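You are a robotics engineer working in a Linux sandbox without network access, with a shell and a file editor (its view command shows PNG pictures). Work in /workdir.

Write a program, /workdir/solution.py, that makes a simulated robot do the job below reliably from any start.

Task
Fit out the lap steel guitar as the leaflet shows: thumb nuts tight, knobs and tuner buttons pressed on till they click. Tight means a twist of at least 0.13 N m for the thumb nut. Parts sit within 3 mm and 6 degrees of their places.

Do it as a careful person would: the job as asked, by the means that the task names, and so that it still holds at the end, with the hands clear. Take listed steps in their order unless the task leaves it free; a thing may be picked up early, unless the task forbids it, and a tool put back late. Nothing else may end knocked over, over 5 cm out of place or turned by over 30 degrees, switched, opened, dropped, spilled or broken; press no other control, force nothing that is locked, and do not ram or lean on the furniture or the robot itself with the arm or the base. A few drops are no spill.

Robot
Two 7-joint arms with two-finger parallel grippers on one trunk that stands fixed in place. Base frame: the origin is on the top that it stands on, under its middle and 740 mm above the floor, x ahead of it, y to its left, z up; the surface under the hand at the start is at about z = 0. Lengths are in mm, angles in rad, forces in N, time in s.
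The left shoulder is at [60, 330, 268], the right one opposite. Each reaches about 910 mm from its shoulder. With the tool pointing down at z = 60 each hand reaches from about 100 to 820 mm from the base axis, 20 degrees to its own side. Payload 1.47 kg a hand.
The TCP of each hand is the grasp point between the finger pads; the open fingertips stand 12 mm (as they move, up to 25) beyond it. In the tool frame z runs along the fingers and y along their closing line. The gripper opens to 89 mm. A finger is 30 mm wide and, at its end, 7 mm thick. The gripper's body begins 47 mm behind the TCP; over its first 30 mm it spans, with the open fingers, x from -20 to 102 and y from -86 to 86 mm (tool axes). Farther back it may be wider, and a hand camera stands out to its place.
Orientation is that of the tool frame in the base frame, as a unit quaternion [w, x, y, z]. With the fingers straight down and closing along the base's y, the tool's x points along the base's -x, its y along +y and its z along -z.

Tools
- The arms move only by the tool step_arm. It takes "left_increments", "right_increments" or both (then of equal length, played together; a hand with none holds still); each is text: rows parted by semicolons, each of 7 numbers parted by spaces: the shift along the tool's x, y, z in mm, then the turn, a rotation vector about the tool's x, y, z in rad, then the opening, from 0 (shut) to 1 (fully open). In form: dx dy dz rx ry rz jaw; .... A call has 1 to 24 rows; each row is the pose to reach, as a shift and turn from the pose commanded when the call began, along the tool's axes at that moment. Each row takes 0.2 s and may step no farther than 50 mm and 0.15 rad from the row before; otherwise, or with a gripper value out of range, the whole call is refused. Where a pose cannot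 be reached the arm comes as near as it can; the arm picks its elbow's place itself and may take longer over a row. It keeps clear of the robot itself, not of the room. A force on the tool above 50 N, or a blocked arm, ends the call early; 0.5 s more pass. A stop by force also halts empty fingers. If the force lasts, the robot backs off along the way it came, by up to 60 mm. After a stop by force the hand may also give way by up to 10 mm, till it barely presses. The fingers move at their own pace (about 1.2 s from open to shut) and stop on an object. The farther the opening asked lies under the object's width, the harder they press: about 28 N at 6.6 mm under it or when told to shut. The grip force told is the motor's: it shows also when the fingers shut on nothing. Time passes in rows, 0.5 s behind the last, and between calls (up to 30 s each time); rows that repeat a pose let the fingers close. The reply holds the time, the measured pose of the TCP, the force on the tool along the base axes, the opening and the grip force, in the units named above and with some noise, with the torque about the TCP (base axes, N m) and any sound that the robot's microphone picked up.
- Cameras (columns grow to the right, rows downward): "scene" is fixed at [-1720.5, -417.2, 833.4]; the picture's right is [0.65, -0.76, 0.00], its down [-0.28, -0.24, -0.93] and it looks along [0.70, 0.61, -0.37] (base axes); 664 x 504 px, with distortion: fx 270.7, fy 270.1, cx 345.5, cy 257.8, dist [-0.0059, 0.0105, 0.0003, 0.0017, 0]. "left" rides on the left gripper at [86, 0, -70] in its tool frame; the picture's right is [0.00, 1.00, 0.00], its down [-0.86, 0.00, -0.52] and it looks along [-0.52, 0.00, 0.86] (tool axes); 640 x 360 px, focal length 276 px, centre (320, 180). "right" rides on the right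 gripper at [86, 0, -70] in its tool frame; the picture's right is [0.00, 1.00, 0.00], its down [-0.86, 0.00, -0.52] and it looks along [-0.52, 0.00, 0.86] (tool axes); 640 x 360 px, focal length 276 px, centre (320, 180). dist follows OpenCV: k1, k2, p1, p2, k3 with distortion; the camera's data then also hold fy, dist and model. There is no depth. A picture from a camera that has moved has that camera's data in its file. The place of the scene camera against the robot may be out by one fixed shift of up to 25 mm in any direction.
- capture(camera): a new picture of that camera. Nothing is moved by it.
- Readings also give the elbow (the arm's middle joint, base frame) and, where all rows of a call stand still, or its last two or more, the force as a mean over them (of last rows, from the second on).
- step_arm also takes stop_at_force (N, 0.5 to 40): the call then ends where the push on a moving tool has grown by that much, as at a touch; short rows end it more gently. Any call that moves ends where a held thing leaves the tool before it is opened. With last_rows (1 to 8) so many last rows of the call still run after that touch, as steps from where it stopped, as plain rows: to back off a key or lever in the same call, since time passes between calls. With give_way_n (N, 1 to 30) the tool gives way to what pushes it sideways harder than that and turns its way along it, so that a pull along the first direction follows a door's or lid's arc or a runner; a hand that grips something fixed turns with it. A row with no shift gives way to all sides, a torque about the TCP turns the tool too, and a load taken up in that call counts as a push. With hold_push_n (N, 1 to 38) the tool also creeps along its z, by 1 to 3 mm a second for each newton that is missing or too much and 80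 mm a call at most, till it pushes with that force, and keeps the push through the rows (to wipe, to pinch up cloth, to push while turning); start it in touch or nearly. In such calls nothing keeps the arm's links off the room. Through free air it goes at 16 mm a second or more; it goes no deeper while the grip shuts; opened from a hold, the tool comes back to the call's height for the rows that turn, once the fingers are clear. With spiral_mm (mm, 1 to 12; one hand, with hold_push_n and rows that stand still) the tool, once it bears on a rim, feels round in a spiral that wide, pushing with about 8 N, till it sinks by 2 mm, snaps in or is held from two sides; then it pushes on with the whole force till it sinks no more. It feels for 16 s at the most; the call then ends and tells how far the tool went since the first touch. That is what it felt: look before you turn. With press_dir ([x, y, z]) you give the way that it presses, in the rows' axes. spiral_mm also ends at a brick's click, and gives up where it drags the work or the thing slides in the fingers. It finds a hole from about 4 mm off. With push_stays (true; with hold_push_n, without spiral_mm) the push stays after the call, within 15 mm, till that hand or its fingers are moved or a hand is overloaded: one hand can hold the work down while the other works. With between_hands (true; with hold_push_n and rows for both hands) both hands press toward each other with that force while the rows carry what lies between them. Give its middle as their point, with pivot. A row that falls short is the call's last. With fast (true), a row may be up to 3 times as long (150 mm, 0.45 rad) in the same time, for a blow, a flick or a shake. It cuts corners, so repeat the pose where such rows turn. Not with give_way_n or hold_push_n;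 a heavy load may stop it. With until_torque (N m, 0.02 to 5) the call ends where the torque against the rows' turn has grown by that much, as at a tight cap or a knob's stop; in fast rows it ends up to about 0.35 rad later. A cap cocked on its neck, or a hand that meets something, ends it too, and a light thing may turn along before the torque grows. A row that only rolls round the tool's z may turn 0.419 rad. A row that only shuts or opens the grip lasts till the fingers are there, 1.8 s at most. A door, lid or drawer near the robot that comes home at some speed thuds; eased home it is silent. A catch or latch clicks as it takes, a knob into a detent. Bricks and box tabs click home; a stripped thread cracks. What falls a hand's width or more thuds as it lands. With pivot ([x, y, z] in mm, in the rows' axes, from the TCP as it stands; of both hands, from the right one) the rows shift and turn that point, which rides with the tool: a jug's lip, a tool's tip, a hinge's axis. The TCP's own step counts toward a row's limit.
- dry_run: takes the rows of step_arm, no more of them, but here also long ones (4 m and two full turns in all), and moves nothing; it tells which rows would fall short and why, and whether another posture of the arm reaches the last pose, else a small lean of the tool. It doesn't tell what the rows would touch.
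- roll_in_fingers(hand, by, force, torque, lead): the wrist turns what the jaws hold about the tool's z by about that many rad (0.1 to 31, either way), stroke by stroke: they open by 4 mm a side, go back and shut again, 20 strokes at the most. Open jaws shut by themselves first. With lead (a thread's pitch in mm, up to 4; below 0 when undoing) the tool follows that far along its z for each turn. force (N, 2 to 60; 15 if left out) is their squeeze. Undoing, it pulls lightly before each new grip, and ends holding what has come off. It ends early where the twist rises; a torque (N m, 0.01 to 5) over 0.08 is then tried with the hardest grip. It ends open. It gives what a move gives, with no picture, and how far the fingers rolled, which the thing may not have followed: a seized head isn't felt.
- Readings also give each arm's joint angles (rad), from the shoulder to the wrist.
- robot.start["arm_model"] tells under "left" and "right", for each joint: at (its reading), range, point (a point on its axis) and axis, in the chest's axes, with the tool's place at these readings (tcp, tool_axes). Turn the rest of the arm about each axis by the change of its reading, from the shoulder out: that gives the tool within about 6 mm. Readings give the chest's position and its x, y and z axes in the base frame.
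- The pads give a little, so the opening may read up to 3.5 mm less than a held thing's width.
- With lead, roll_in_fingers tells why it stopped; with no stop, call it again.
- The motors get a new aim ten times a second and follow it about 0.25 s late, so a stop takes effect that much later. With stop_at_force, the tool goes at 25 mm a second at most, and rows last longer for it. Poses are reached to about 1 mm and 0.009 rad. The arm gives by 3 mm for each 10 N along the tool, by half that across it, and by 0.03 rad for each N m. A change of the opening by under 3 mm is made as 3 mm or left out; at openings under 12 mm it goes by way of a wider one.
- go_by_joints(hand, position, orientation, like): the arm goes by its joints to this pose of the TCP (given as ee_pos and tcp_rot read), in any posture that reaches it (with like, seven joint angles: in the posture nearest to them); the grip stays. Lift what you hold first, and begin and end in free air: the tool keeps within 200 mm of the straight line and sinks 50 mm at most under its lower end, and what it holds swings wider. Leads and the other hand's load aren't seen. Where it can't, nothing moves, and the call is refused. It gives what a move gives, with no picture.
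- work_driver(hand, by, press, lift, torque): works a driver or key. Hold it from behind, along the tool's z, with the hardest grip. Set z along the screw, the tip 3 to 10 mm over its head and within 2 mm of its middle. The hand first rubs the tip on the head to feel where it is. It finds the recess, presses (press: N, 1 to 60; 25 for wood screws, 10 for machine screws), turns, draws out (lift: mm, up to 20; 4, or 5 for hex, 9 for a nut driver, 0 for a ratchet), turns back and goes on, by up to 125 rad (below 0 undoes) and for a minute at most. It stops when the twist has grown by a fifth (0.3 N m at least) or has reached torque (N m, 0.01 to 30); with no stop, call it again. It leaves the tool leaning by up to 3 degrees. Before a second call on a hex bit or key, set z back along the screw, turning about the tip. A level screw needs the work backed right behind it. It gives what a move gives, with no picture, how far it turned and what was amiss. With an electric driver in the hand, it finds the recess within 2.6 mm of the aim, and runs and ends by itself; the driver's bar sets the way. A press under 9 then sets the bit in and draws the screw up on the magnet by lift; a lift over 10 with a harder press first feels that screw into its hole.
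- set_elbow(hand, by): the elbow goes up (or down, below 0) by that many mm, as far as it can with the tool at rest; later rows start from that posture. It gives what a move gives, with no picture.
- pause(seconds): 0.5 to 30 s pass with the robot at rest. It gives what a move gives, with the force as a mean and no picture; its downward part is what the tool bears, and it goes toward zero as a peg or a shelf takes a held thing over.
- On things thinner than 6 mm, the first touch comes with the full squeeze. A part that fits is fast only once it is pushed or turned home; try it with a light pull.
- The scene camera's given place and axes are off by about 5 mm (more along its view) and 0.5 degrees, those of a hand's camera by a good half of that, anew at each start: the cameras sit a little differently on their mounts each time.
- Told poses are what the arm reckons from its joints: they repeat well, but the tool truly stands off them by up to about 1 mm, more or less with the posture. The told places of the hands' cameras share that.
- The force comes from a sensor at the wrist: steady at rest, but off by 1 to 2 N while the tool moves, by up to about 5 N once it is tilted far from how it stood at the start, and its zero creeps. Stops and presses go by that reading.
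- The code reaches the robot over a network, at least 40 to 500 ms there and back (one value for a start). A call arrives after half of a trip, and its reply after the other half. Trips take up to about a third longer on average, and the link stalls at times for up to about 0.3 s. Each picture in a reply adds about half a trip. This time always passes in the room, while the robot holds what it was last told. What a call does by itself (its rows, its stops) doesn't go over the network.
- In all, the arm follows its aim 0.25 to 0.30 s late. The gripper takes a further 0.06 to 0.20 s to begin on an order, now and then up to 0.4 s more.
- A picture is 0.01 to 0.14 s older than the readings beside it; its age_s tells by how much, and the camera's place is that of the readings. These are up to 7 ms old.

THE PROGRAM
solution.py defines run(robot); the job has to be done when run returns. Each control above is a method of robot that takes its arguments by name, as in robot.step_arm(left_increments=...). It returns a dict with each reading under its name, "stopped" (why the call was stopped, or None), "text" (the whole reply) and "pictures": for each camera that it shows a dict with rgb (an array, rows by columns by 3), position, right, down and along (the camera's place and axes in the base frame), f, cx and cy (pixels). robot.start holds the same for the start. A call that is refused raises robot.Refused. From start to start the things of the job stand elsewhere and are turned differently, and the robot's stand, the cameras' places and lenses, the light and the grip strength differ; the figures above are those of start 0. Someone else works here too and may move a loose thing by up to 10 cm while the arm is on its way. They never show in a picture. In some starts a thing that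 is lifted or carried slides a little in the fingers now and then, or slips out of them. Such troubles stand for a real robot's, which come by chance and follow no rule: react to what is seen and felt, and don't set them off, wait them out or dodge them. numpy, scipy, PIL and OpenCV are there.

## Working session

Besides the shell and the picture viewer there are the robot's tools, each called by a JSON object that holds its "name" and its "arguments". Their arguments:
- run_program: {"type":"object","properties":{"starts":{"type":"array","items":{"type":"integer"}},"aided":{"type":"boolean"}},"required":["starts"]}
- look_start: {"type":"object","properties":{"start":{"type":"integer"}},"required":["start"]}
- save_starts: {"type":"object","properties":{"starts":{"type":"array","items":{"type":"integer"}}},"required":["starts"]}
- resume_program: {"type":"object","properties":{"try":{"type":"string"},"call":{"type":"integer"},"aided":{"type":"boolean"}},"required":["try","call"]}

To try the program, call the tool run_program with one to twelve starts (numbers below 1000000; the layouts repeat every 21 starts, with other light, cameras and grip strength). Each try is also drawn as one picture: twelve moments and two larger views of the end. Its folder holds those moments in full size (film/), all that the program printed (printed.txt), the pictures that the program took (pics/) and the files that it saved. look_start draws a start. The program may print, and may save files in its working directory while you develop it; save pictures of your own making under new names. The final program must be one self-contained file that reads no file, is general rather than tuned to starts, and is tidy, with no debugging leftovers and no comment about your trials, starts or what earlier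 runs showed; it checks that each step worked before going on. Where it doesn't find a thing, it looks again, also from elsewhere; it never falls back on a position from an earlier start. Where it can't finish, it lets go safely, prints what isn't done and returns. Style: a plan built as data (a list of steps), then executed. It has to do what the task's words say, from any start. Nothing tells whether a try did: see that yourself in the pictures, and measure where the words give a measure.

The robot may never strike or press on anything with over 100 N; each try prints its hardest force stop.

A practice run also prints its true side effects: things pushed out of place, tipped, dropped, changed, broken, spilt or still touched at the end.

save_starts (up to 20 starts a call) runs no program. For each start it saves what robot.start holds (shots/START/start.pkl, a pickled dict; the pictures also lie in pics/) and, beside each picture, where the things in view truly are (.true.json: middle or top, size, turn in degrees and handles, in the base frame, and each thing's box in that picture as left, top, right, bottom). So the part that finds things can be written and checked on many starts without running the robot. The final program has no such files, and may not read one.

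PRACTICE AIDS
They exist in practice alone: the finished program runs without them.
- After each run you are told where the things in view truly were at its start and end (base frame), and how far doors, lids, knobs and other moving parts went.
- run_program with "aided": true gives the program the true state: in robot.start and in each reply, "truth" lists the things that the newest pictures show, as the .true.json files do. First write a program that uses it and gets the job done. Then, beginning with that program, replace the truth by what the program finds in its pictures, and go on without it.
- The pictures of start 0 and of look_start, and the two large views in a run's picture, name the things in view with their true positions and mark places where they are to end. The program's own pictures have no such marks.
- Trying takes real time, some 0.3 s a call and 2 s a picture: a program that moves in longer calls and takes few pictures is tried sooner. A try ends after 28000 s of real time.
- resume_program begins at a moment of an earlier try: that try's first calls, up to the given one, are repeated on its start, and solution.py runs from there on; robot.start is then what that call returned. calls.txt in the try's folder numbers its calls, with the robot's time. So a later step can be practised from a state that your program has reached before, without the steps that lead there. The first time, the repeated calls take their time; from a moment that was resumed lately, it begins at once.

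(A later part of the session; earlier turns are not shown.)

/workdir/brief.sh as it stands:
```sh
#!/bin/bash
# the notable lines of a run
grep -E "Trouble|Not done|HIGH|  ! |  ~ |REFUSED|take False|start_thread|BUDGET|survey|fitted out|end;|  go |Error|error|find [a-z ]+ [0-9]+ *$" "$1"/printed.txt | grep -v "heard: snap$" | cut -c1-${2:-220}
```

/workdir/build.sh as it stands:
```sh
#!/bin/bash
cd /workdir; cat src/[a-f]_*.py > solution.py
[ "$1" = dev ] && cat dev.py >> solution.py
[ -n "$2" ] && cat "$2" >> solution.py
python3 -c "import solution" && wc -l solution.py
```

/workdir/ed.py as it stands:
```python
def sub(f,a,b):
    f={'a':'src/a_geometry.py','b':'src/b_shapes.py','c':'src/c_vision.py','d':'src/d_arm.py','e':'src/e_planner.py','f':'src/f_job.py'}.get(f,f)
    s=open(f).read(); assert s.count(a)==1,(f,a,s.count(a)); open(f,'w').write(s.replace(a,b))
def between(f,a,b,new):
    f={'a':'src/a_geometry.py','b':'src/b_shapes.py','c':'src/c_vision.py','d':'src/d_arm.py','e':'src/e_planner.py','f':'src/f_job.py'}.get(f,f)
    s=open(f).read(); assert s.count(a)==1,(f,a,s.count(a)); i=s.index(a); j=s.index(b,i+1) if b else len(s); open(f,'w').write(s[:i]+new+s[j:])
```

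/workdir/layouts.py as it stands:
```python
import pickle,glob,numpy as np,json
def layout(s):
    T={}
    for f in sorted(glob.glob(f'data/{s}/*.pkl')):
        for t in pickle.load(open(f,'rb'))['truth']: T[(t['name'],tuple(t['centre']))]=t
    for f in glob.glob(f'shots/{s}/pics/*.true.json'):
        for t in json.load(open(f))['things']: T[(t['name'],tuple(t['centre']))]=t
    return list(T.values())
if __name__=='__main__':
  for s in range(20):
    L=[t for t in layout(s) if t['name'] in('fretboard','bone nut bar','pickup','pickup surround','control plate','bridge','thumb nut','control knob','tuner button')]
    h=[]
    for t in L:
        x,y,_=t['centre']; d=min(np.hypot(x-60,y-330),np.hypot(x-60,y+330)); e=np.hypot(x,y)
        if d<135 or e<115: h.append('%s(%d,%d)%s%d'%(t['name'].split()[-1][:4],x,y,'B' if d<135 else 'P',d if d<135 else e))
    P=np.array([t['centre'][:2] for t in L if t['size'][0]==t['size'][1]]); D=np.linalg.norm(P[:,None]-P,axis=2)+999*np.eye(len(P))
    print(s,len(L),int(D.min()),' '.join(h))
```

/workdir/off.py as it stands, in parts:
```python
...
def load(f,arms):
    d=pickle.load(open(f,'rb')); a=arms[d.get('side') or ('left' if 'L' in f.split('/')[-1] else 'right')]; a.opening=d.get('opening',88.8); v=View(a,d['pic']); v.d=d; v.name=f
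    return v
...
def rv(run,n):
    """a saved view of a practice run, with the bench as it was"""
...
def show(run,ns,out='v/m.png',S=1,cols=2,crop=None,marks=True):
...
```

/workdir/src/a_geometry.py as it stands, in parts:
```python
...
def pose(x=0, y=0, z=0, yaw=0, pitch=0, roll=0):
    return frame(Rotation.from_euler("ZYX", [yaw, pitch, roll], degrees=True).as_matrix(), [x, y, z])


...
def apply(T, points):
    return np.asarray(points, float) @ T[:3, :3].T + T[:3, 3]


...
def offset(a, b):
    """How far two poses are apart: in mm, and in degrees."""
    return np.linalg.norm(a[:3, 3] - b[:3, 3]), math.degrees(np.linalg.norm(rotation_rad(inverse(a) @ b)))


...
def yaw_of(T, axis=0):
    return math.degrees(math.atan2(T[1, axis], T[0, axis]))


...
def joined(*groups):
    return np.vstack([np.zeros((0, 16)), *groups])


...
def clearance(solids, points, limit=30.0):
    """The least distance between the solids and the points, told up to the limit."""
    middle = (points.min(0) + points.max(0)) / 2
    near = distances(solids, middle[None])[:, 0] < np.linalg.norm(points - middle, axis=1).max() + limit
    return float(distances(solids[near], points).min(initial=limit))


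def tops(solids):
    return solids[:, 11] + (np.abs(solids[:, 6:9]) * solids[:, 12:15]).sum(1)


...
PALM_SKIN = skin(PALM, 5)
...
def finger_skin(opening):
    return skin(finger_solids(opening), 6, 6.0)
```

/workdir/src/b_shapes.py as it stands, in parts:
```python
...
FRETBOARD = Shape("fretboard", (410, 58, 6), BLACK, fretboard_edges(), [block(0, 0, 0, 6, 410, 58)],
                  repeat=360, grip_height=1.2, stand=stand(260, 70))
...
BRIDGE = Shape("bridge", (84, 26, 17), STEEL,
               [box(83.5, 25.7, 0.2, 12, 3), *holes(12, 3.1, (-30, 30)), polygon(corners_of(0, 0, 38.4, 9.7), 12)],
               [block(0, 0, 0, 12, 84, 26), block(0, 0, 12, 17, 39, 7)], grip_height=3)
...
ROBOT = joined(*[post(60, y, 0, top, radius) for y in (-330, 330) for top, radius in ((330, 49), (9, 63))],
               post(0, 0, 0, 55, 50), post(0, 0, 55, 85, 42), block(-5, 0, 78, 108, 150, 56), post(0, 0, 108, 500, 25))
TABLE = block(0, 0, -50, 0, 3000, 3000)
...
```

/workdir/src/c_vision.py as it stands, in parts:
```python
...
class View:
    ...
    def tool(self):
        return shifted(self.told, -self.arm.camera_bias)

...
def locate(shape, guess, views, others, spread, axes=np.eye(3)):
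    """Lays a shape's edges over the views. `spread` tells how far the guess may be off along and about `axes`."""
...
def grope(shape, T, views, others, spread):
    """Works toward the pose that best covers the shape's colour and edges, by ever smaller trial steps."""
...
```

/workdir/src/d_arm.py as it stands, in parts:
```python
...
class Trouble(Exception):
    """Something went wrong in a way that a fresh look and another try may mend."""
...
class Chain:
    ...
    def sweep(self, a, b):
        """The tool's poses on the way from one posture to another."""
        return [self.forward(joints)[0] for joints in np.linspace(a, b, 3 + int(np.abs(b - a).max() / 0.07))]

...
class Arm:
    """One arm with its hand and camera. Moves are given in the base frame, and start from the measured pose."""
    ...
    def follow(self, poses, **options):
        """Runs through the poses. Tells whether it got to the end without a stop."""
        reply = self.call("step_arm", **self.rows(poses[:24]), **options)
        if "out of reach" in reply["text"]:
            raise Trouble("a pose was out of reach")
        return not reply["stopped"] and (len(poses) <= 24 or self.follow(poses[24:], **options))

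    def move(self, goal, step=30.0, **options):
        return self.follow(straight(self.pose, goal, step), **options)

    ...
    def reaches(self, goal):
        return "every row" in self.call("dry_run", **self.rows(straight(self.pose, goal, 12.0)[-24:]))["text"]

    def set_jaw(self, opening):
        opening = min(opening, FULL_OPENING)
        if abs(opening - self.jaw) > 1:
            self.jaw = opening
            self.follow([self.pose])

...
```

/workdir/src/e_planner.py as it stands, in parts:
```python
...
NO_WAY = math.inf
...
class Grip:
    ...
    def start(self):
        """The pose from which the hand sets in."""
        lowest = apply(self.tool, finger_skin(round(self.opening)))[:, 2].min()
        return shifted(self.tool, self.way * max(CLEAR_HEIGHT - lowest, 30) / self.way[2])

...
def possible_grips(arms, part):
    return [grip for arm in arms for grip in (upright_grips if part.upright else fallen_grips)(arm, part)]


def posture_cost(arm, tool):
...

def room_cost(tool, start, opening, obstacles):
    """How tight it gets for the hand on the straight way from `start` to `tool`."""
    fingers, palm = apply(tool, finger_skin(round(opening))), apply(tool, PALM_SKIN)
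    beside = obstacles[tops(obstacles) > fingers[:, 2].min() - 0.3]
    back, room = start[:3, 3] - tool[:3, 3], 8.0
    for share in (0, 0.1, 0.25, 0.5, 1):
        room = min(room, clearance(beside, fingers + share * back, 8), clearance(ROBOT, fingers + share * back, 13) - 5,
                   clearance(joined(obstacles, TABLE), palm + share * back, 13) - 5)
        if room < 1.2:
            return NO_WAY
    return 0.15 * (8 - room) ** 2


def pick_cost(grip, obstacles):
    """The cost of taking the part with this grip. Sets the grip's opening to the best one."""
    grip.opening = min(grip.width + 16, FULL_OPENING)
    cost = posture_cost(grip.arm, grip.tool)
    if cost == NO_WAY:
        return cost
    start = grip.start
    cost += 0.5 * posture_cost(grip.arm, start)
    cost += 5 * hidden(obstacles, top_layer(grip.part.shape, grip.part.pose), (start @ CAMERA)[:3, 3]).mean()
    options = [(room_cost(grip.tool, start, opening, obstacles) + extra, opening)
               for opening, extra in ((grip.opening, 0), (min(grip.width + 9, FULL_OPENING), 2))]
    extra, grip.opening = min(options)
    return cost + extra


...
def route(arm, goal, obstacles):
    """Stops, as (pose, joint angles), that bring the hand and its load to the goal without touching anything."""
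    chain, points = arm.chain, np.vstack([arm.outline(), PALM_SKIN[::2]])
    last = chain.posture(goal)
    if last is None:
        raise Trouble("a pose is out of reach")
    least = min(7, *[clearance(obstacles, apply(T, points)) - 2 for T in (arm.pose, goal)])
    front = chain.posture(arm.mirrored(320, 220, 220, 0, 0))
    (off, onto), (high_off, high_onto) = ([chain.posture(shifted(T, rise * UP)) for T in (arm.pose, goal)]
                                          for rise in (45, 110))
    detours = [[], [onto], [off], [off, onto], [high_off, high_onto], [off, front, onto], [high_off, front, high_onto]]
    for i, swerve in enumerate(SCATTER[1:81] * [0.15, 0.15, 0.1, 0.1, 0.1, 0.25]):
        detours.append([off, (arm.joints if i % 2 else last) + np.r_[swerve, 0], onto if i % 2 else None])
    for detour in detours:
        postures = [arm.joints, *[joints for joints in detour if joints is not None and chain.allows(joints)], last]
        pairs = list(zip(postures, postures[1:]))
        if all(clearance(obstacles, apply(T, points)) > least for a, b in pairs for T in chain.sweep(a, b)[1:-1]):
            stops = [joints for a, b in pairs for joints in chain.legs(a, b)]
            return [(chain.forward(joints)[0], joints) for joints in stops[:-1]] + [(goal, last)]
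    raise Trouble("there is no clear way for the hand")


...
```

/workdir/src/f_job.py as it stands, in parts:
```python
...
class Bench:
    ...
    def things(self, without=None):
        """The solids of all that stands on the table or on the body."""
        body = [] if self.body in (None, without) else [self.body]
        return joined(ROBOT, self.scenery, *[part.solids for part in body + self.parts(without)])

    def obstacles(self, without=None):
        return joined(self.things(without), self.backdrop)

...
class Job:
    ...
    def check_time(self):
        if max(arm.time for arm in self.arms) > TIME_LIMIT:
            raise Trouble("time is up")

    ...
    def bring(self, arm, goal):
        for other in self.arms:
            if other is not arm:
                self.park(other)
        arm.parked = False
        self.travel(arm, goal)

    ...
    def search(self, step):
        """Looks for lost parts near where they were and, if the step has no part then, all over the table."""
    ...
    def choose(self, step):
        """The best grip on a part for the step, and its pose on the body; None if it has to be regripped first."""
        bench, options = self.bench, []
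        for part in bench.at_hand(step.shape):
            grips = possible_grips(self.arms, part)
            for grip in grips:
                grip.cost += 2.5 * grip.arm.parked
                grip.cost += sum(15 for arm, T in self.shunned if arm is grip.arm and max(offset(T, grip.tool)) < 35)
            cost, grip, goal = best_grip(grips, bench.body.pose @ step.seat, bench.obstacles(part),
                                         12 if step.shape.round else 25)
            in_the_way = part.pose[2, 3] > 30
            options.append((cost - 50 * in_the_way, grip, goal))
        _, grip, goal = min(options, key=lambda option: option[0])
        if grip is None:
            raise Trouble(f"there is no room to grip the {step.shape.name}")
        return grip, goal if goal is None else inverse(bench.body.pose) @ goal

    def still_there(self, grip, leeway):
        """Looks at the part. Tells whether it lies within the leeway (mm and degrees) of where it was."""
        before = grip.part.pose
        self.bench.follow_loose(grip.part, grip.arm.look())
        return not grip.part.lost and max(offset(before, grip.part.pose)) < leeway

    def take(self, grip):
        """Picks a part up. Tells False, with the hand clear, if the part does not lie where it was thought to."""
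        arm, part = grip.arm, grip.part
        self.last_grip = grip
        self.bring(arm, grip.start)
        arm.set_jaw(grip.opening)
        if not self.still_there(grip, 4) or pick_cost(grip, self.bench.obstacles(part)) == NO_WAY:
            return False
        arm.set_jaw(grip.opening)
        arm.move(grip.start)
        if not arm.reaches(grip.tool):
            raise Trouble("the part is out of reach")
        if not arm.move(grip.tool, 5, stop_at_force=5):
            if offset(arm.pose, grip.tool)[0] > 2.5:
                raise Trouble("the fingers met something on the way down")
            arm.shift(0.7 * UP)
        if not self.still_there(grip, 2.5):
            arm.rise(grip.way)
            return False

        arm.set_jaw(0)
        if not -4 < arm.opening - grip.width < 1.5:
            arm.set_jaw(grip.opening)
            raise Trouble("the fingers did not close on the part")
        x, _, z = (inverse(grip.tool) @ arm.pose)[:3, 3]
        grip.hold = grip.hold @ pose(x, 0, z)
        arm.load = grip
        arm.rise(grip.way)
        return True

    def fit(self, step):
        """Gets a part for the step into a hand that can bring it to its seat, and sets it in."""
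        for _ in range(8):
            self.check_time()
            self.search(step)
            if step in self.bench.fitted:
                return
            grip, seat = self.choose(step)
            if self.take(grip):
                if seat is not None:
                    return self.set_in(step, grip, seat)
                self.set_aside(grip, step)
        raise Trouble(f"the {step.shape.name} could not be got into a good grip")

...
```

```bash
cd /workdir && cat t_plan.py; cat > t.py <<'E'
from off import *
st=pickle.load(open('shots/0/start.pkl','rb'))
class R: start=st
arms=[Arm(R,s) for s in('left','right')]
v=rv('026_start18',136); b=v.b
part=[p for p in b.loose if p.shape is BRIDGE][0]
for p in b.loose: print(p.shape.name,p.pose[:3,3])
ob=b.things(part)
for g in possible_grips(arms[1:],part):
    pc=posture_cost(g.arm,g.tool); c=pick_cost(g,ob)
    if pc<NO_WAY: print('w',g.width,g.tool[:3,3],'yaw %.0f slant %.0f'%(yaw_of(g.tool),g.slant),'post %.1f start %.1f pick %.1f'%(pc,posture_cost(g.arm,g.start),c),'room',room_cost(g.tool,g.start,g.opening,ob), [round(clearance(ob[i:i+1],apply(g.tool,finger_skin(round(g.opening)))),1) for i in range(len(ob)) if clearance(ob[i:i+1],apply(g.tool,finger_skin(round(g.opening))))<8])
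show('026_start18',[136],S=1.5,cols=1)
E
python3 t.py
```

```text
from off import *
import types
SEQ=[(FRETBOARD,pose(0,32.5,40,90)),(NUT_BAR,pose(0,245,32)),(PICKUP,pose(0,-273,26)),(PLATE,pose(64,-247,40,90)),(SURROUND,pose(0,-273,40)),(BRIDGE,pose(0,-337,40))]+[(THUMB_NUT,pose(x,y,52)) for x,y in STUDS]+[(KNOB,pose(x,y,45)) for x,y in POTS]+[(BUTTON,pose(x,y,49)) for x,y in TUNERS]
for s in map(int,sys.argv[1:]) if sys.argv[1:] else range(20):
    rob=types.SimpleNamespace(start=pickle.load(open(f'shots/{s}/start.pkl','rb'))); arms=[Arm(rob,k) for k in('left','right')]
    B=CAL[s][0]; parts=[Part(SH[t['name']],truepose(t)) for t in layout(s) if t['name'] in SH]
    fixed=joined(ROBOT,placed(B,joined(BODY.solids,BACKDROP)),placed(B@pose(-42,515,0,8),BYSTANDERS[0].solids),placed(B@pose(-42,-525),BYSTANDERS[1].solids),*[placed(shifted(p.pose,-12*UP),p.shape.stand) for p in parts if p.shape.stand is not None]); done=[]; out=[]; t0=time.time()
    obs=lambda w:joined(fixed,*[p.solids for p in parts+done if p is not w])
    for sh,seat in SEQ:
        seat=B@seat
        for k in range(2):
            c,g,goal=min((best_grip(possible_grips(arms,p),seat,obs(p),12 if sh.round else 25) for p in parts if p.shape is sh),key=lambda r:r[0],default=(NO_WAY,None,None))
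            if g is None: out.append('**%s NONE'%sh.name); break
            txt='%s:%s%.0f'%(sh.name.split()[-1][:4],g.arm.side[0],c)+(' L%d'%(g.slant/1.4) if (g.slant/1.4) else '')+(' end' if g.width!=sh.size[1] else '')+(' o%d'%(g.hold@pose(z=fingertip(g.width)))[0,3] if not sh.round and g.cost>.1 else '')+(' n' if g.opening<min(88,g.width+15) else '')
            if goal is not None: out.append(txt); parts.remove(g.part); done.append(Part(sh,goal)); break
            T=free_spot(g,arms,seat,obs(g.part),(100,-400,340,400),[]); out.append(txt+' ->'+('**NOSPOT' if T is None else '(%d,%d)'%tuple(T[:2,3])))
            if T is None: break
            g.part.pose=T
    print(s,'%.0fs'%(time.time()-t0),' | '.join(out),flush=True)
bridge [ 188.  -364.7    0. ]
control knob [107.67 -98.1    0.02]
control knob [ 89.41 -41.06   0.03]
thumb nut [  25.62 -184.87    0.04]
thumb nut [ 262.83 -410.96    0.  ]
tuner button [53.61 96.93  0.03]
tuner button [ 93.22 135.76   0.02]
tuner button [ 14.73 202.77   0.01]
tuner button [134.75 156.86   0.03]
tuner button [ 31.93 143.71   0.02]
tuner button [ 29.54 247.99  -0.01]
w 26 [ 191.73 -333.3    32.02] yaw 83 slant 42 post 6.6 start 0.2 pick 8.7 room 1.962856801058427 [4.4]
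w 26 [ 187.24 -371.08   32.02] yaw -97 slant 42 post 4.3 start 0.2 pick 4.4 room 0.0 []
w 26 [ 188.23 -362.74   32.02] yaw -97 slant 42 post 6.6 start 0.2 pick 6.7 room 0.0 []
w 26 [ 186.25 -379.42   32.02] yaw -97 slant 42 post 2.0 start 0.2 pick 2.1 room 0.0 []
w 26 [ 189.22 -354.4    32.02] yaw -97 slant 42 post 6.6 start 0.2 pick 6.7 room 0.0 []
w 26 [ 185.26 -387.76   32.02] yaw -97 slant 42 post 0.2 start 0.2 pick 0.3 room 0.0 []
w 26 [ 184.27 -396.11   32.02] yaw -97 slant 42 post 0.2 start 0.2 pick 0.3 room 0.0 []
w 84 [ 186.77 -364.56   21.22] yaw 173 slant -28 post 5.1 start 5.0 pick inf room inf []
w 84 [ 186.77 -364.56   21.22] yaw -7 slant 28 post 0.0 start 0.0 pick inf room inf []
w 84 [ 188.95 -364.82   22.56] yaw -7 slant 42 post 0.0 start 0.0 pick inf room inf []
```

View /workdir/v/m.png

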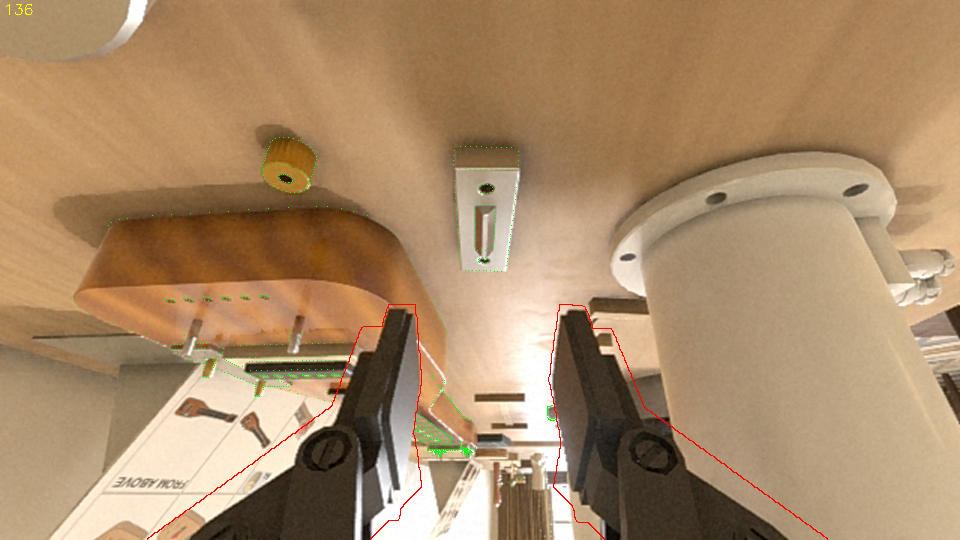

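```bash
cd /workdir && cat ed.py
python3 - <<'E'
from ed import *
between('e','def room_cost','def pick_cost','''def room_cost(tool, start, opening, obstacles):
    """How tight it gets for the hand on the straight way from `start` to `tool`. The robot keeps wide of itself."""
    fingers, palm = apply(tool, finger_skin(round(opening))), apply(tool, PALM_SKIN)
    beside = obstacles[tops(obstacles) > fingers[:, 2].min() - 0.3]
    room, from_robot = 8.0, 30.0
    for back in np.outer((0, 0.1, 0.25, 0.5, 1), start[:3, 3] - tool[:3, 3]):
        from_robot = min(from_robot, clearance(ROBOT, np.vstack([fingers, palm]) + back))
        room = min(room, from_robot - 5, clearance(beside, fingers + back, 8),
                   clearance(joined(obstacles, TABLE), palm + back, 13) - 5)
        if room < 1.2:
            return NO_WAY
    return 0.15 * (8 - room) ** 2 + 0.1 * (30 - from_robot) ** 2


''')
sub('e','''    least = min(7, *[clearance(obstacles, apply(T, points)) - 2 for T in (arm.pose, goal)])
''','''    limits = [(solids, min(margin, *[clearance(solids, apply(T, points)) - 2 for T in (arm.pose, goal)]))
              for solids, margin in ((obstacles, 7), (ROBOT, 27))]
''')
sub('e','''        if all(clearance(obstacles, apply(T, points)) > least for a, b in pairs for T in chain.sweep(a, b)[1:-1]):
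''','''        if all(clearance(solids, apply(T, points)) > least
               for a, b in pairs for T in chain.sweep(a, b)[1:-1] for solids, least in limits):
''')
sub('d','''        if "out of reach" in reply["text"]:
            raise Trouble("a pose was out of reach")
''','''        if "out of reach" in reply["text"] and max(offset(self.pose, poses[:24][-1])) > 2.5:
            raise Trouble("a pose was out of reach")
''')
sub('f','''                grip.cost += sum(15 for arm, T in self.shunned if arm is grip.arm and max(offset(T, grip.tool)) < 35)
''','''                grip.cost += sum(50 / (1 + (max(offset(T, grip.tool)) / 12) ** 2)
                                 for arm, T in self.shunned if arm is grip.arm)
''')
between('f','    def take(self, grip):','        if not arm.move(grip.tool, 5, stop_at_force=5):','''    def get_ready(self, grip):
        """Brings the open hand to where it sets in. Tells whether the grip is still good; if out of reach, it is shunned."""
        arm = grip.arm
        with suppress(Trouble):
            arm.set_jaw(grip.opening)
            self.bring(arm, grip.start)
            if not self.still_there(grip, 4) or pick_cost(grip, self.bench.obstacles(grip.part)) == NO_WAY:
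                return False
            arm.set_jaw(grip.opening)
            arm.move(grip.start)
            if arm.reaches(grip.tool):
                return True
        self.shunned.append((arm, grip.tool))
        return False

    def take(self, grip):
        """Picks a part up. Tells False, with the hand clear, if the part does not lie where it was thought to."""
        arm, self.last_grip = grip.arm, grip
''')
sub('f','''            if self.take(grip):''','''            if self.get_ready(grip) and self.take(grip):''')
sub('f','''        for _ in range(8):
            self.check_time()
            self.search(step)''','''        for _ in range(10):
            self.check_time()
            self.search(step)''')
E
echo "_wrap(Job, 'get_ready', lambda j, o, g: None if o else 'False  shunned %d' % len(j.shunned))" > /tmp/l; sed -i "/^_wrap(Job, 'take'/r /tmp/l" dev.py; sed -i 's/take False/take False|get_ready/' brief.sh
./build.sh dev; (python3 t_plan.py 0 1 2 3 4 5 6 7 8 9 > /tmp/a & python3 t_plan.py 10 11 12 13 14 15 16 17 18 19 > /tmp/b; wait); cat /tmp/a /tmp/b
```

```text
def sub(f,a,b):
    f={'a':'src/a_geometry.py','b':'src/b_shapes.py','c':'src/c_vision.py','d':'src/d_arm.py','e':'src/e_planner.py','f':'src/f_job.py'}.get(f,f)
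    s=open(f).read(); assert s.count(a)==1,(f,a,s.count(a)); open(f,'w').write(s.replace(a,b))
def between(f,a,b,new):
    f={'a':'src/a_geometry.py','b':'src/b_shapes.py','c':'src/c_vision.py','d':'src/d_arm.py','e':'src/e_planner.py','f':'src/f_job.py'}.get(f,f)
    s=open(f).read(); assert s.count(a)==1,(f,a,s.count(a)); i=s.index(a); j=s.index(b,i+1) if b else len(s); open(f,'w').write(s[:i]+new+s[j:])
1887 solution.py
0 16s fret:l1 | bar:l8 L10 end o0 | pick:r0 | plat:r9 o-31 | surr:r1 | brid:r9 L10 end o0 | nut:r14 L15 ->(300,-375) | nut:r0 | nut:r14 L15 ->(325,-375) | nut:r0 | knob:r0 | knob:r1 | butt:l0 | butt:l1 | butt:l7 | butt:l14 L15 ->(150,100) | butt:l0 | butt:l21 L25 ->(175,100) | butt:l1 | butt:l30 L35 ->(175,100) | butt:l1
1 15s fret:l1 | bar:l0 | pick:r1 | plat:r5 o10 | surr:r1 | brid:r8 L20 o6 | nut:r0 | nut:r14 L15 ->(225,-150) | nut:r0 | knob:r0 | knob:r1 | butt:l7 | butt:l14 L15 ->(150,100) | butt:l1 | butt:l14 L15 ->(175,100) | butt:l1 | butt:l14 L15 ->(150,100) | butt:l0 | butt:l15 L25 ->(175,100) | butt:l1 | butt:l15 L25 ->(175,100) | butt:l1
2 17s fret:l1 | bar:l8 L10 end o0 | pick:r0 | plat:r9 o-31 | surr:r1 | brid:r7 L20 o-6 | nut:r7 | nut:r20 L35 ->(300,-375) | nut:r0 | knob:r0 | knob:r1 | butt:l12 | butt:l14 L15 ->(175,100) | butt:l1 | butt:l14 L15 ->(175,100) | butt:l1 | butt:l14 L15 ->(150,100) | butt:l0 | butt:l15 L25 ->(175,100) | butt:l1 | butt:l18 L35 ->(150,100) | butt:l1
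3 25s fret:l17 L30 o6 | bar:l0 | pick:r1 | plat:l7 o-10 | surr:r4 o8 | brid:r11 L20 o2 n | nut:r4 | nut:r53 L35 ->(300,-325) | nut:r0 | knob:r22 L35 n ->(175,-25) | knob:r0 | knob:r19 L35 ->(175,-75) | knob:r1 | butt:l14 L15 ->(150,100) | butt:l0 | butt:l15 L25 ->(225,100) | butt:l0 | butt:l15 L25 ->(175,100) | butt:l0 | butt:l15 L25 ->(125,100) | butt:l0 | butt:l24 L35 ->(150,100) | butt:l0 | butt:l53 L35 ->(175,100) | butt:l0
4 16s fret:l1 | bar:l0 | pick:r0 | plat:r12 o-10 | surr:r1 | brid:r7 L20 o-6 | nut:r3 | nut:r15 L25 ->(300,-375) | nut:r0 | knob:r0 | knob:l14 L15 ->(175,-50) | knob:r1 | butt:l0 | butt:l14 L15 ->(175,100) | butt:l1 | butt:l15 L25 ->(175,100) | butt:l1 | butt:l15 L25 ->(175,100) | butt:l0 | butt:l15 L25 ->(175,100) | butt:l1 | butt:l20 L35 ->(175,100) | butt:l1
5 14s fret:l1 | bar:l0 | pick:r1 | plat:r11 o31 | surr:r1 | brid:r7 L20 o6 | nut:r4 | nut:r14 L15 ->(225,-150) | nut:r0 | knob:r0 | knob:r1 | butt:l0 | butt:l7 | butt:l14 L15 ->(175,100) | butt:l1 | butt:l14 L15 ->(150,100) | butt:l0 | butt:l15 L25 ->(175,100) | butt:l1 | butt:l33 L35 ->(175,100) | butt:l1
6 17s fret:l1 | bar:l1 | pick:r1 | plat:r3 o10 | surr:r1 | brid:r10 L10 end o0 | nut:r14 L15 ->(225,-150) | nut:r0 | nut:r14 L15 ->(225,-150) | nut:r0 | knob:r0 | knob:r1 | butt:l4 | butt:l14 L15 ->(175,100) | butt:l1 | butt:l14 L15 ->(175,100) | butt:l1 | butt:l15 L25 ->(175,100) | butt:l0 | butt:l15 L25 ->(175,100) | butt:l1 | butt:l18 L35 ->(175,100) | butt:l1
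7 26s fret:l5 | bar:l51 L30 end o0 | pick:r1 | plat:r12 o-20 | surr:r6 L10 o-6 | brid:r38 L30 o10 ->(225,-50) | brid:r0 | nut:r15 L25 ->(225,-75) | nut:r0 | nut:r15 L25 ->(225,-75) | nut:r0 | knob:r0 | knob:r1 | butt:l2 | butt:l15 L25 ->(125,100) | butt:l1 | butt:l15 L25 ->(125,100) | butt:l0 | butt:l15 L25 ->(125,100) | butt:l0 | butt:l16 L25 ->(125,100) | butt:l1 | butt:l16 L35 ->(125,100) | butt:l0
8 18s fret:r1 | bar:l0 | pick:r1 | plat:r9 o-20 | surr:r9 L20 o-6 | brid:r7 L20 o6 | nut:r0 | nut:r15 L25 ->(250,-175) | nut:r0 | knob:r0 | knob:r5 | butt:l0 | butt:l1 | butt:l14 L15 ->(200,125) | butt:l0 | butt:l14 L15 ->(200,125) | butt:l0 | butt:r14 L15 ->(175,75) | butt:l1 | butt:l15 L25 ->(200,125) | butt:l0
9 20s fret:l5 | bar:l14 L30 end o0 | pick:r1 | plat:r12 o10 | surr:r8 L10 o11 | brid:r13 L20 o-2 | nut:r15 L25 ->(200,-125) | nut:r0 | nut:r21 L35 n ->(200,-125) | nut:r0 | knob:r0 | knob:r14 L15 ->(150,0) | knob:r2 | butt:l0 | butt:l1 | butt:l14 L15 ->(125,100) | butt:l0 | butt:l14 L15 ->(125,100) | butt:l0 | butt:l15 L25 ->(125,100) | butt:l1 | butt:l17 L25 ->(125,100) | butt:l0
10 31s fret:r1 | bar:l4 o-17 | pick:r1 | plat:r21 L20 o-14 | surr:r17 L10 o-14 n | brid:r7 L20 o6 | nut:r0 | nut:r15 L25 ->(250,-175) | nut:r0 | knob:r0 | knob:r14 L15 ->(250,-175) | knob:r1 | butt:l1 | butt:l14 L15 ->(200,125) | butt:l1 | butt:l15 L25 ->(200,125) | butt:l0 | butt:l15 L25 ->(200,125) | butt:l0 | butt:l15 L25 ->(175,50) | butt:l1 | butt:r16 L35 ->(200,125) | butt:l0
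11 16s fret:l1 | bar:l8 L10 end o0 | pick:r1 | plat:r7 o-20 | surr:r17 L10 o20 n | brid:r7 L20 o-6 | nut:r4 | nut:r14 L15 ->(225,-125) | nut:r0 | knob:r0 | knob:r1 | butt:l0 | butt:l1 | butt:l7 | butt:l14 L15 ->(150,100) | butt:l0 | butt:l19 L25 ->(150,100) | butt:l1 | butt:l31 L35 ->(175,100) | butt:l1
12 23s fret:r1 | bar:l0 | pick:r1 | plat:r23 L20 o-25 | surr:r9 L20 o-6 | brid:r7 L20 o6 | nut:r0 | nut:r15 L25 ->(250,-175) | nut:r0 | knob:r0 | knob:r14 L15 ->(250,-175) | knob:r1 | butt:l0 | butt:l8 | butt:l14 L15 ->(200,125) | butt:l0 | butt:l15 L25 ->(200,125) | butt:l0 | butt:l15 L25 ->(175,50) | butt:l1 | butt:r15 L25 ->(200,100) | butt:l0
13 16s fret:r1 | bar:l0 | pick:r1 | plat:r8 o-20 | surr:r15 L20 o-6 | brid:r4 L10 o6 | nut:r15 L25 ->(250,-150) | nut:r0 | nut:r19 L35 n ->(250,-150) | nut:r0 | knob:r0 | knob:r7 | butt:l0 | butt:l5 | butt:l7 | butt:l14 L15 ->(200,125) | butt:l0 | butt:l15 L25 ->(200,125) | butt:l1 | butt:l15 L25 ->(200,125) | butt:l0
14 21s fret:r1 | bar:l2 o-5 | pick:r1 | plat:r19 L20 o-4 | surr:r8 L10 o-6 n | brid:r8 L10 o6 | nut:r4 | nut:r26 L25 ->(250,-175) | nut:r0 | knob:r0 | knob:r14 L15 ->(250,-175) | knob:r1 | butt:l0 | butt:l1 | butt:l14 L15 ->(200,125) | butt:l0 | butt:r14 L15 ->(150,100) | butt:l0 | butt:r18 L35 ->(200,125) | butt:l1 | butt:l50 L35 ->(200,125) | butt:l0
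15 20s fret:l1 | bar:l1 | pick:r1 | plat:r3 o-10 | surr:r5 | brid:r8 L10 end o0 | nut:r15 L25 ->(300,-375) | nut:r0 | nut:r15 L25 ->(300,-375) | nut:r0 | knob:r0 | knob:r12 | butt:l2 | butt:l3 | butt:l14 L15 ->(175,100) | butt:l1 | butt:l15 L25 ->(175,100) | butt:l0 | butt:l15 L25 ->(175,100) | butt:l1 | butt:r16 L35 ->(125,75) | butt:l2
16 25s fret:r1 | bar:l2 o-5 | pick:r0 | plat:r17 L20 o-4 | surr:r9 L20 o-6 | brid:r7 L10 o6 n | nut:r15 L25 ->(250,-175) | nut:r0 | nut:r24 L35 ->(250,-175) | nut:r0 | knob:r0 | knob:r1 | butt:l0 | butt:l3 | butt:l14 L15 ->(200,125) | butt:l0 | butt:l16 L35 ->(175,100) | butt:l0 | butt:r14 L15 ->(150,100) | butt:l1 | butt:l17 L35 ->(200,125) | butt:l0
17 19s fret:r1 | bar:l8 L10 end o0 | pick:r1 | plat:r12 L10 o-14 | surr:r9 L20 o-6 | brid:r4 L10 o6 | nut:r15 L25 ->(250,-125) | nut:r0 | nut:r15 L25 ->(250,-125) | nut:r0 | knob:r0 | knob:r5 | butt:l0 | butt:l1 | butt:l1 | butt:l15 L25 ->(200,125) | butt:l0 | butt:l15 L25 ->(200,125) | butt:l1 | butt:r15 L25 ->(150,100) | butt:l0
18 28s fret:l5 | bar:l13 L30 end o0 | pick:r1 | plat:r17 L20 o-4 | surr:r15 L10 o20 n | brid:r33 L30 o14 | nut:r1 | nut:r15 L25 ->(200,-125) | nut:r0 | knob:r0 | knob:l16 L35 ->(200,-125) | knob:r1 | butt:l7 | butt:l14 L15 ->(125,100) | butt:l1 | butt:l14 L15 ->(125,100) | butt:l0 | butt:l15 L25 ->(125,100) | butt:l0 | butt:l16 L35 ->(125,100) | butt:l1 | butt:l49 L25 ->(125,100) | butt:l0
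19 14s fret:r1 | bar:l0 | pick:r1 | plat:r24 L20 o-4 | surr:r15 L30 o2 | brid:r1 | nut:r14 L15 ->(275,-225) | nut:r0 | nut:r31 L35 ->(275,-225) | nut:r0 | knob:r14 L15 ->(275,-200) | knob:r0 | knob:r14 L15 ->(275,-200) | knob:r0 | butt:l0 | butt:l0 | butt:l2 | butt:l3 | butt:l3 | butt:l14 L15 ->(275,225) | butt:l0
```

```bash
cd /workdir && python3 - <<'E'
from ed import *
between('c','    swing = min(15, 900 / max(shape.size))','def levelled','''    swing = min(15, 900 / max(shape.size))

    def refined(poses):
        poses = [grope(shape, T, views, others, [4, 4, 6, 12, 12, swing]) for T in poses]
        return sorted([locate(shape, T, views, others, [1, 1, 1, 3, 3, swing / 5]) for T in poses],
                      key=lambda s: -s.evidence)

    sightings = refined(guesses)
    for _ in range(2):
        slides = np.array([-0.06, 0, 0.06] if shape is FRETBOARD else [0]) * shape.size[0]
        again = refined([s.pose @ pose(x) for s in sightings[:4] for x in slides])
        sightings = sorted(sightings + again, key=lambda s: -s.evidence)
    return sightings


''')
E
(python3 t_fall2.py 16 17 8 7 > /tmp/a & python3 t_fall2.py 0 1 2 3 4 5 6 9 10 11 12 13 > /tmp/b; wait); cat /tmp/a /tmp/b; python3 -c "
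from off import *
show('022_start1',[48,50,52],cols=2,marks=False)"
```

```text
7 024_start10 (49, 51, 53) bone nut bar [254.0, 71.0, 30.0] tilt 0 32 guesses 3s
     err [-0.9 -0.6 -1.2] tilt 1 dir 48 ev 0.98 fit 0.76 share 2.77 col 0.99
     err [-0.8  0.3 -0.7] tilt 179 dir 102 ev 0.66 fit 0.77 share 1.79 col 0.99
     err [-3.7  9.3 -0.8] tilt 13 dir -6 ev 0.45 fit 0.56 share 2.77 col 0.91
8 024_start10 (55, 57, 59) bone nut bar [254.0, 71.0, 30.0] tilt 0 32 guesses 3s
     err [-2.7 -0.3 -0.2] tilt 12 dir 1 ev 0.85 fit 0.70 share 2.84 col 0.99
     err [-2.6 -0.4  0.2] tilt 168 dir 174 ev 0.52 fit 0.68 share 1.83 col 0.99
     err [  5.5  96.3 -16.3] tilt 88 dir 91 ev 0.43 fit 0.81 share 1.06 col 0.88
16 022_start1 (48, 50, 52) fretboard [292.0, 99.0, 24.0] tilt 15 42 guesses 8s
     err [2.4 0.5 1. ] tilt 14 dir 160 ev 2.19 fit 0.80 share 5.47 col 0.62
     err [  2.1 -22.7   2.5] tilt 13 dir 161 ev 0.02 fit 0.40 share 5.57 col 0.53
     err [  0.2 -25.7  -4.9] tilt 10 dir 164 ev -0.04 fit 0.39 share 5.13 col 0.63
17 024_start10 (242, 244, 246) fretboard [271.0, 48.0, 14.0] tilt 178 42 guesses 7s
     err [  -0.1 -121.1    3.6] tilt 2 dir 71 ev -0.29 fit 0.22 share 3.11 col 0.03
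     err [  -0.2 -102.6   10.1] tilt 7 dir 133 ev -0.38 fit 0.17 share 3.36 col 0.00
     err [ -2.6 -82.4  18.3] tilt 12 dir 120 ev -0.39 fit 0.15 share 3.09 col 0.00
0 024_start10 (165, 167, 169) tuner button [325.0, 136.0, 8.0] tilt 86 80 guesses 6s
     err [-0.7 -0.  -2.3] tilt 89 dir -159 ev 0.94 fit 0.78 share 2.51 col 0.87
     err [ 0.6  0.5 -1.6] tilt 80 dir 21 ev 0.62 fit 0.63 share 2.76 col 0.74
     err [-0.7  0.6  0.2] tilt 25 dir 43 ev 0.37 fit 0.53 share 2.89 col 0.78
1 024_start10 (171, 173, 175) tuner button [325.0, 136.0, 8.0] tilt 86 80 guesses 6s
     err [-1.  -0.1 -0.6] tilt 86 dir -159 ev 0.67 fit 0.80 share 1.70 col 0.85
     err [-0.1  0.2 -0.3] tilt 90 dir 22 ev 0.39 fit 0.60 share 1.92 col 0.75
     err [0.8 0.1 0.5] tilt 70 dir 14 ev 0.32 fit 0.62 share 1.46 col 0.59
2 024_start10 (191, 193, 195) thumb nut [360.0, -460.0, 7.0] tilt 180 72 guesses 5s
     err [-0.5 -0.1  0.4] tilt 177 dir -89 ev 0.91 fit 0.76 share 2.57 col 0.66
     err [-0.5 -0.   0.5] tilt 2 dir 5 ev 0.77 fit 0.66 share 2.92 col 0.62
     err [-0.4  0.6  0.1] tilt 93 dir 76 ev 0.12 fit 0.44 share 2.70 col 0.58
3 024_start10 (144, 146, 148) thumb nut [179.0, -359.0, 7.0] tilt 0 32 guesses 2s
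     err [-0.2 -0.1  0. ] tilt 1 dir -56 ev 0.77 fit 0.81 share 1.87 col 0.57
     err [-0.2 -0.7 -0.1] tilt 174 dir -65 ev 0.44 fit 0.65 share 1.78 col 0.55
     err [ 0.4 -0.1  0.7] tilt 101 dir -82 ev 0.04 fit 0.43 share 1.29 col 0.53
4 024_start10 (210, 212, 214) pickup [168.0, -223.0, 11.0] tilt 90 44 guesses 4s
     err [-0.3 -0.2 -0.5] tilt 91 dir 11 ev 0.35 fit 0.67 share 1.27 col 0.99
     err [-0.3 -0.2 -0.6] tilt 89 dir -169 ev 0.22 fit 0.58 share 1.22 col 0.98
     err [-1.5  2.2  6.7] tilt 98 dir 11 ev 0.11 fit 0.49 share 1.26 col 0.93
5 024_start10 (125, 127, 129) pickup [168.0, -223.0, 11.0] tilt 90 44 guesses 4s
     err [-0.3  0.1 -0.1] tilt 89 dir 11 ev 0.78 fit 0.82 share 1.87 col 1.00
     err [-0.2  0.1 -0.2] tilt 91 dir -169 ev 0.43 fit 0.78 share 1.15 col 0.98
     err [2.1 1.4 5.1] tilt 92 dir 5 ev 0.30 fit 0.54 share 2.15 col 0.95
6 024_start10 (210, 212, 214, 217, 220) control knob [279.0, -230.0, 9.0] tilt 180 24 guesses 2s
     err [ 0.3 -0.6 -1.3] tilt 177 dir -30 ev 0.52 fit 0.64 share 2.90 col 0.26
     err [ 0.2 -0.6  1. ] tilt 13 dir 132 ev 0.10 fit 0.45 share 2.68 col 0.24
     err [-3.5  2.5  4.5] tilt 10 dir 115 ev 0.01 fit 0.40 share 2.64 col 0.27
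9 024_start3 (49, 51, 53) bone nut bar [197.0, 203.0, 22.0] tilt 90 44 guesses 3s
     err [-0.2  1.1  0.4] tilt 86 dir -152 ev 0.57 fit 0.77 share 1.53 col 1.00
     err [-0.5  0.9  0.2] tilt 97 dir 28 ev 0.49 fit 0.63 share 2.12 col 1.00
     err [0.9 1.7 4.3] tilt 96 dir 26 ev 0.38 fit 0.57 share 2.19 col 0.99
10 024_start3 (55, 57, 59) bone nut bar [197.0, 203.0, 22.0] tilt 90 44 guesses 3s
     err [-0.2  0.6 -0.2] tilt 88 dir -152 ev 0.52 fit 0.62 share 2.32 col 1.00
     err [-0.2  0.6  0.1] tilt 92 dir 29 ev 0.38 fit 0.55 share 2.59 col 1.00
     err [-4.9 -1.9 -5.9] tilt 166 dir 26 ev 0.18 fit 0.54 share 1.32 col 1.00
11 024_start3 (159, 161, 163) bridge [217.0, -214.0, 20.0] tilt 90 44 guesses 4s
     err [-5.9 -1.1  0.9] tilt 84 dir -160 ev 0.26 fit 0.57 share 1.49 col 0.90
     err [-4.3 -7.7  2.5] tilt 79 dir -159 ev 0.24 fit 0.53 share 1.89 col 0.98
     err [-5.7 -1.2  7.3] tilt 79 dir -159 ev 0.16 fit 0.48 share 1.94 col 0.92
12 024_start3 (138, 140, 142) pickup [190.0, -90.0, 15.0] tilt 180 44 guesses 3s
     err [-0.5 -0.1 -1.2] tilt 179 dir 2 ev 0.27 fit 0.72 share 0.83 col 1.00
     err [ 0.1 -0.4 -2.4] tilt 106 dir 134 ev 0.08 fit 0.48 share 1.02 col 0.95
     err [ 0.1 -0.3 -2.1] tilt 74 dir -46 ev 0.08 fit 0.50 share 0.77 col 0.97
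13 024_start3 (253, 255, 257) tuner button [311.0, 422.0, 52.0] tilt 42 32 guesses 2s
     err [-0.4  0.5  0.1] tilt 44 dir -169 ev 0.87 fit 0.71 share 2.80 col 1.00
     err [ 0.5  0.9 -1.3] tilt 126 dir 15 ev 0.26 fit 0.48 share 3.41 col 1.00
     err [ 0.6  1.2 -4.6] tilt 101 dir -1 ev 0.12 fit 0.45 share 2.47 col 1.00
```

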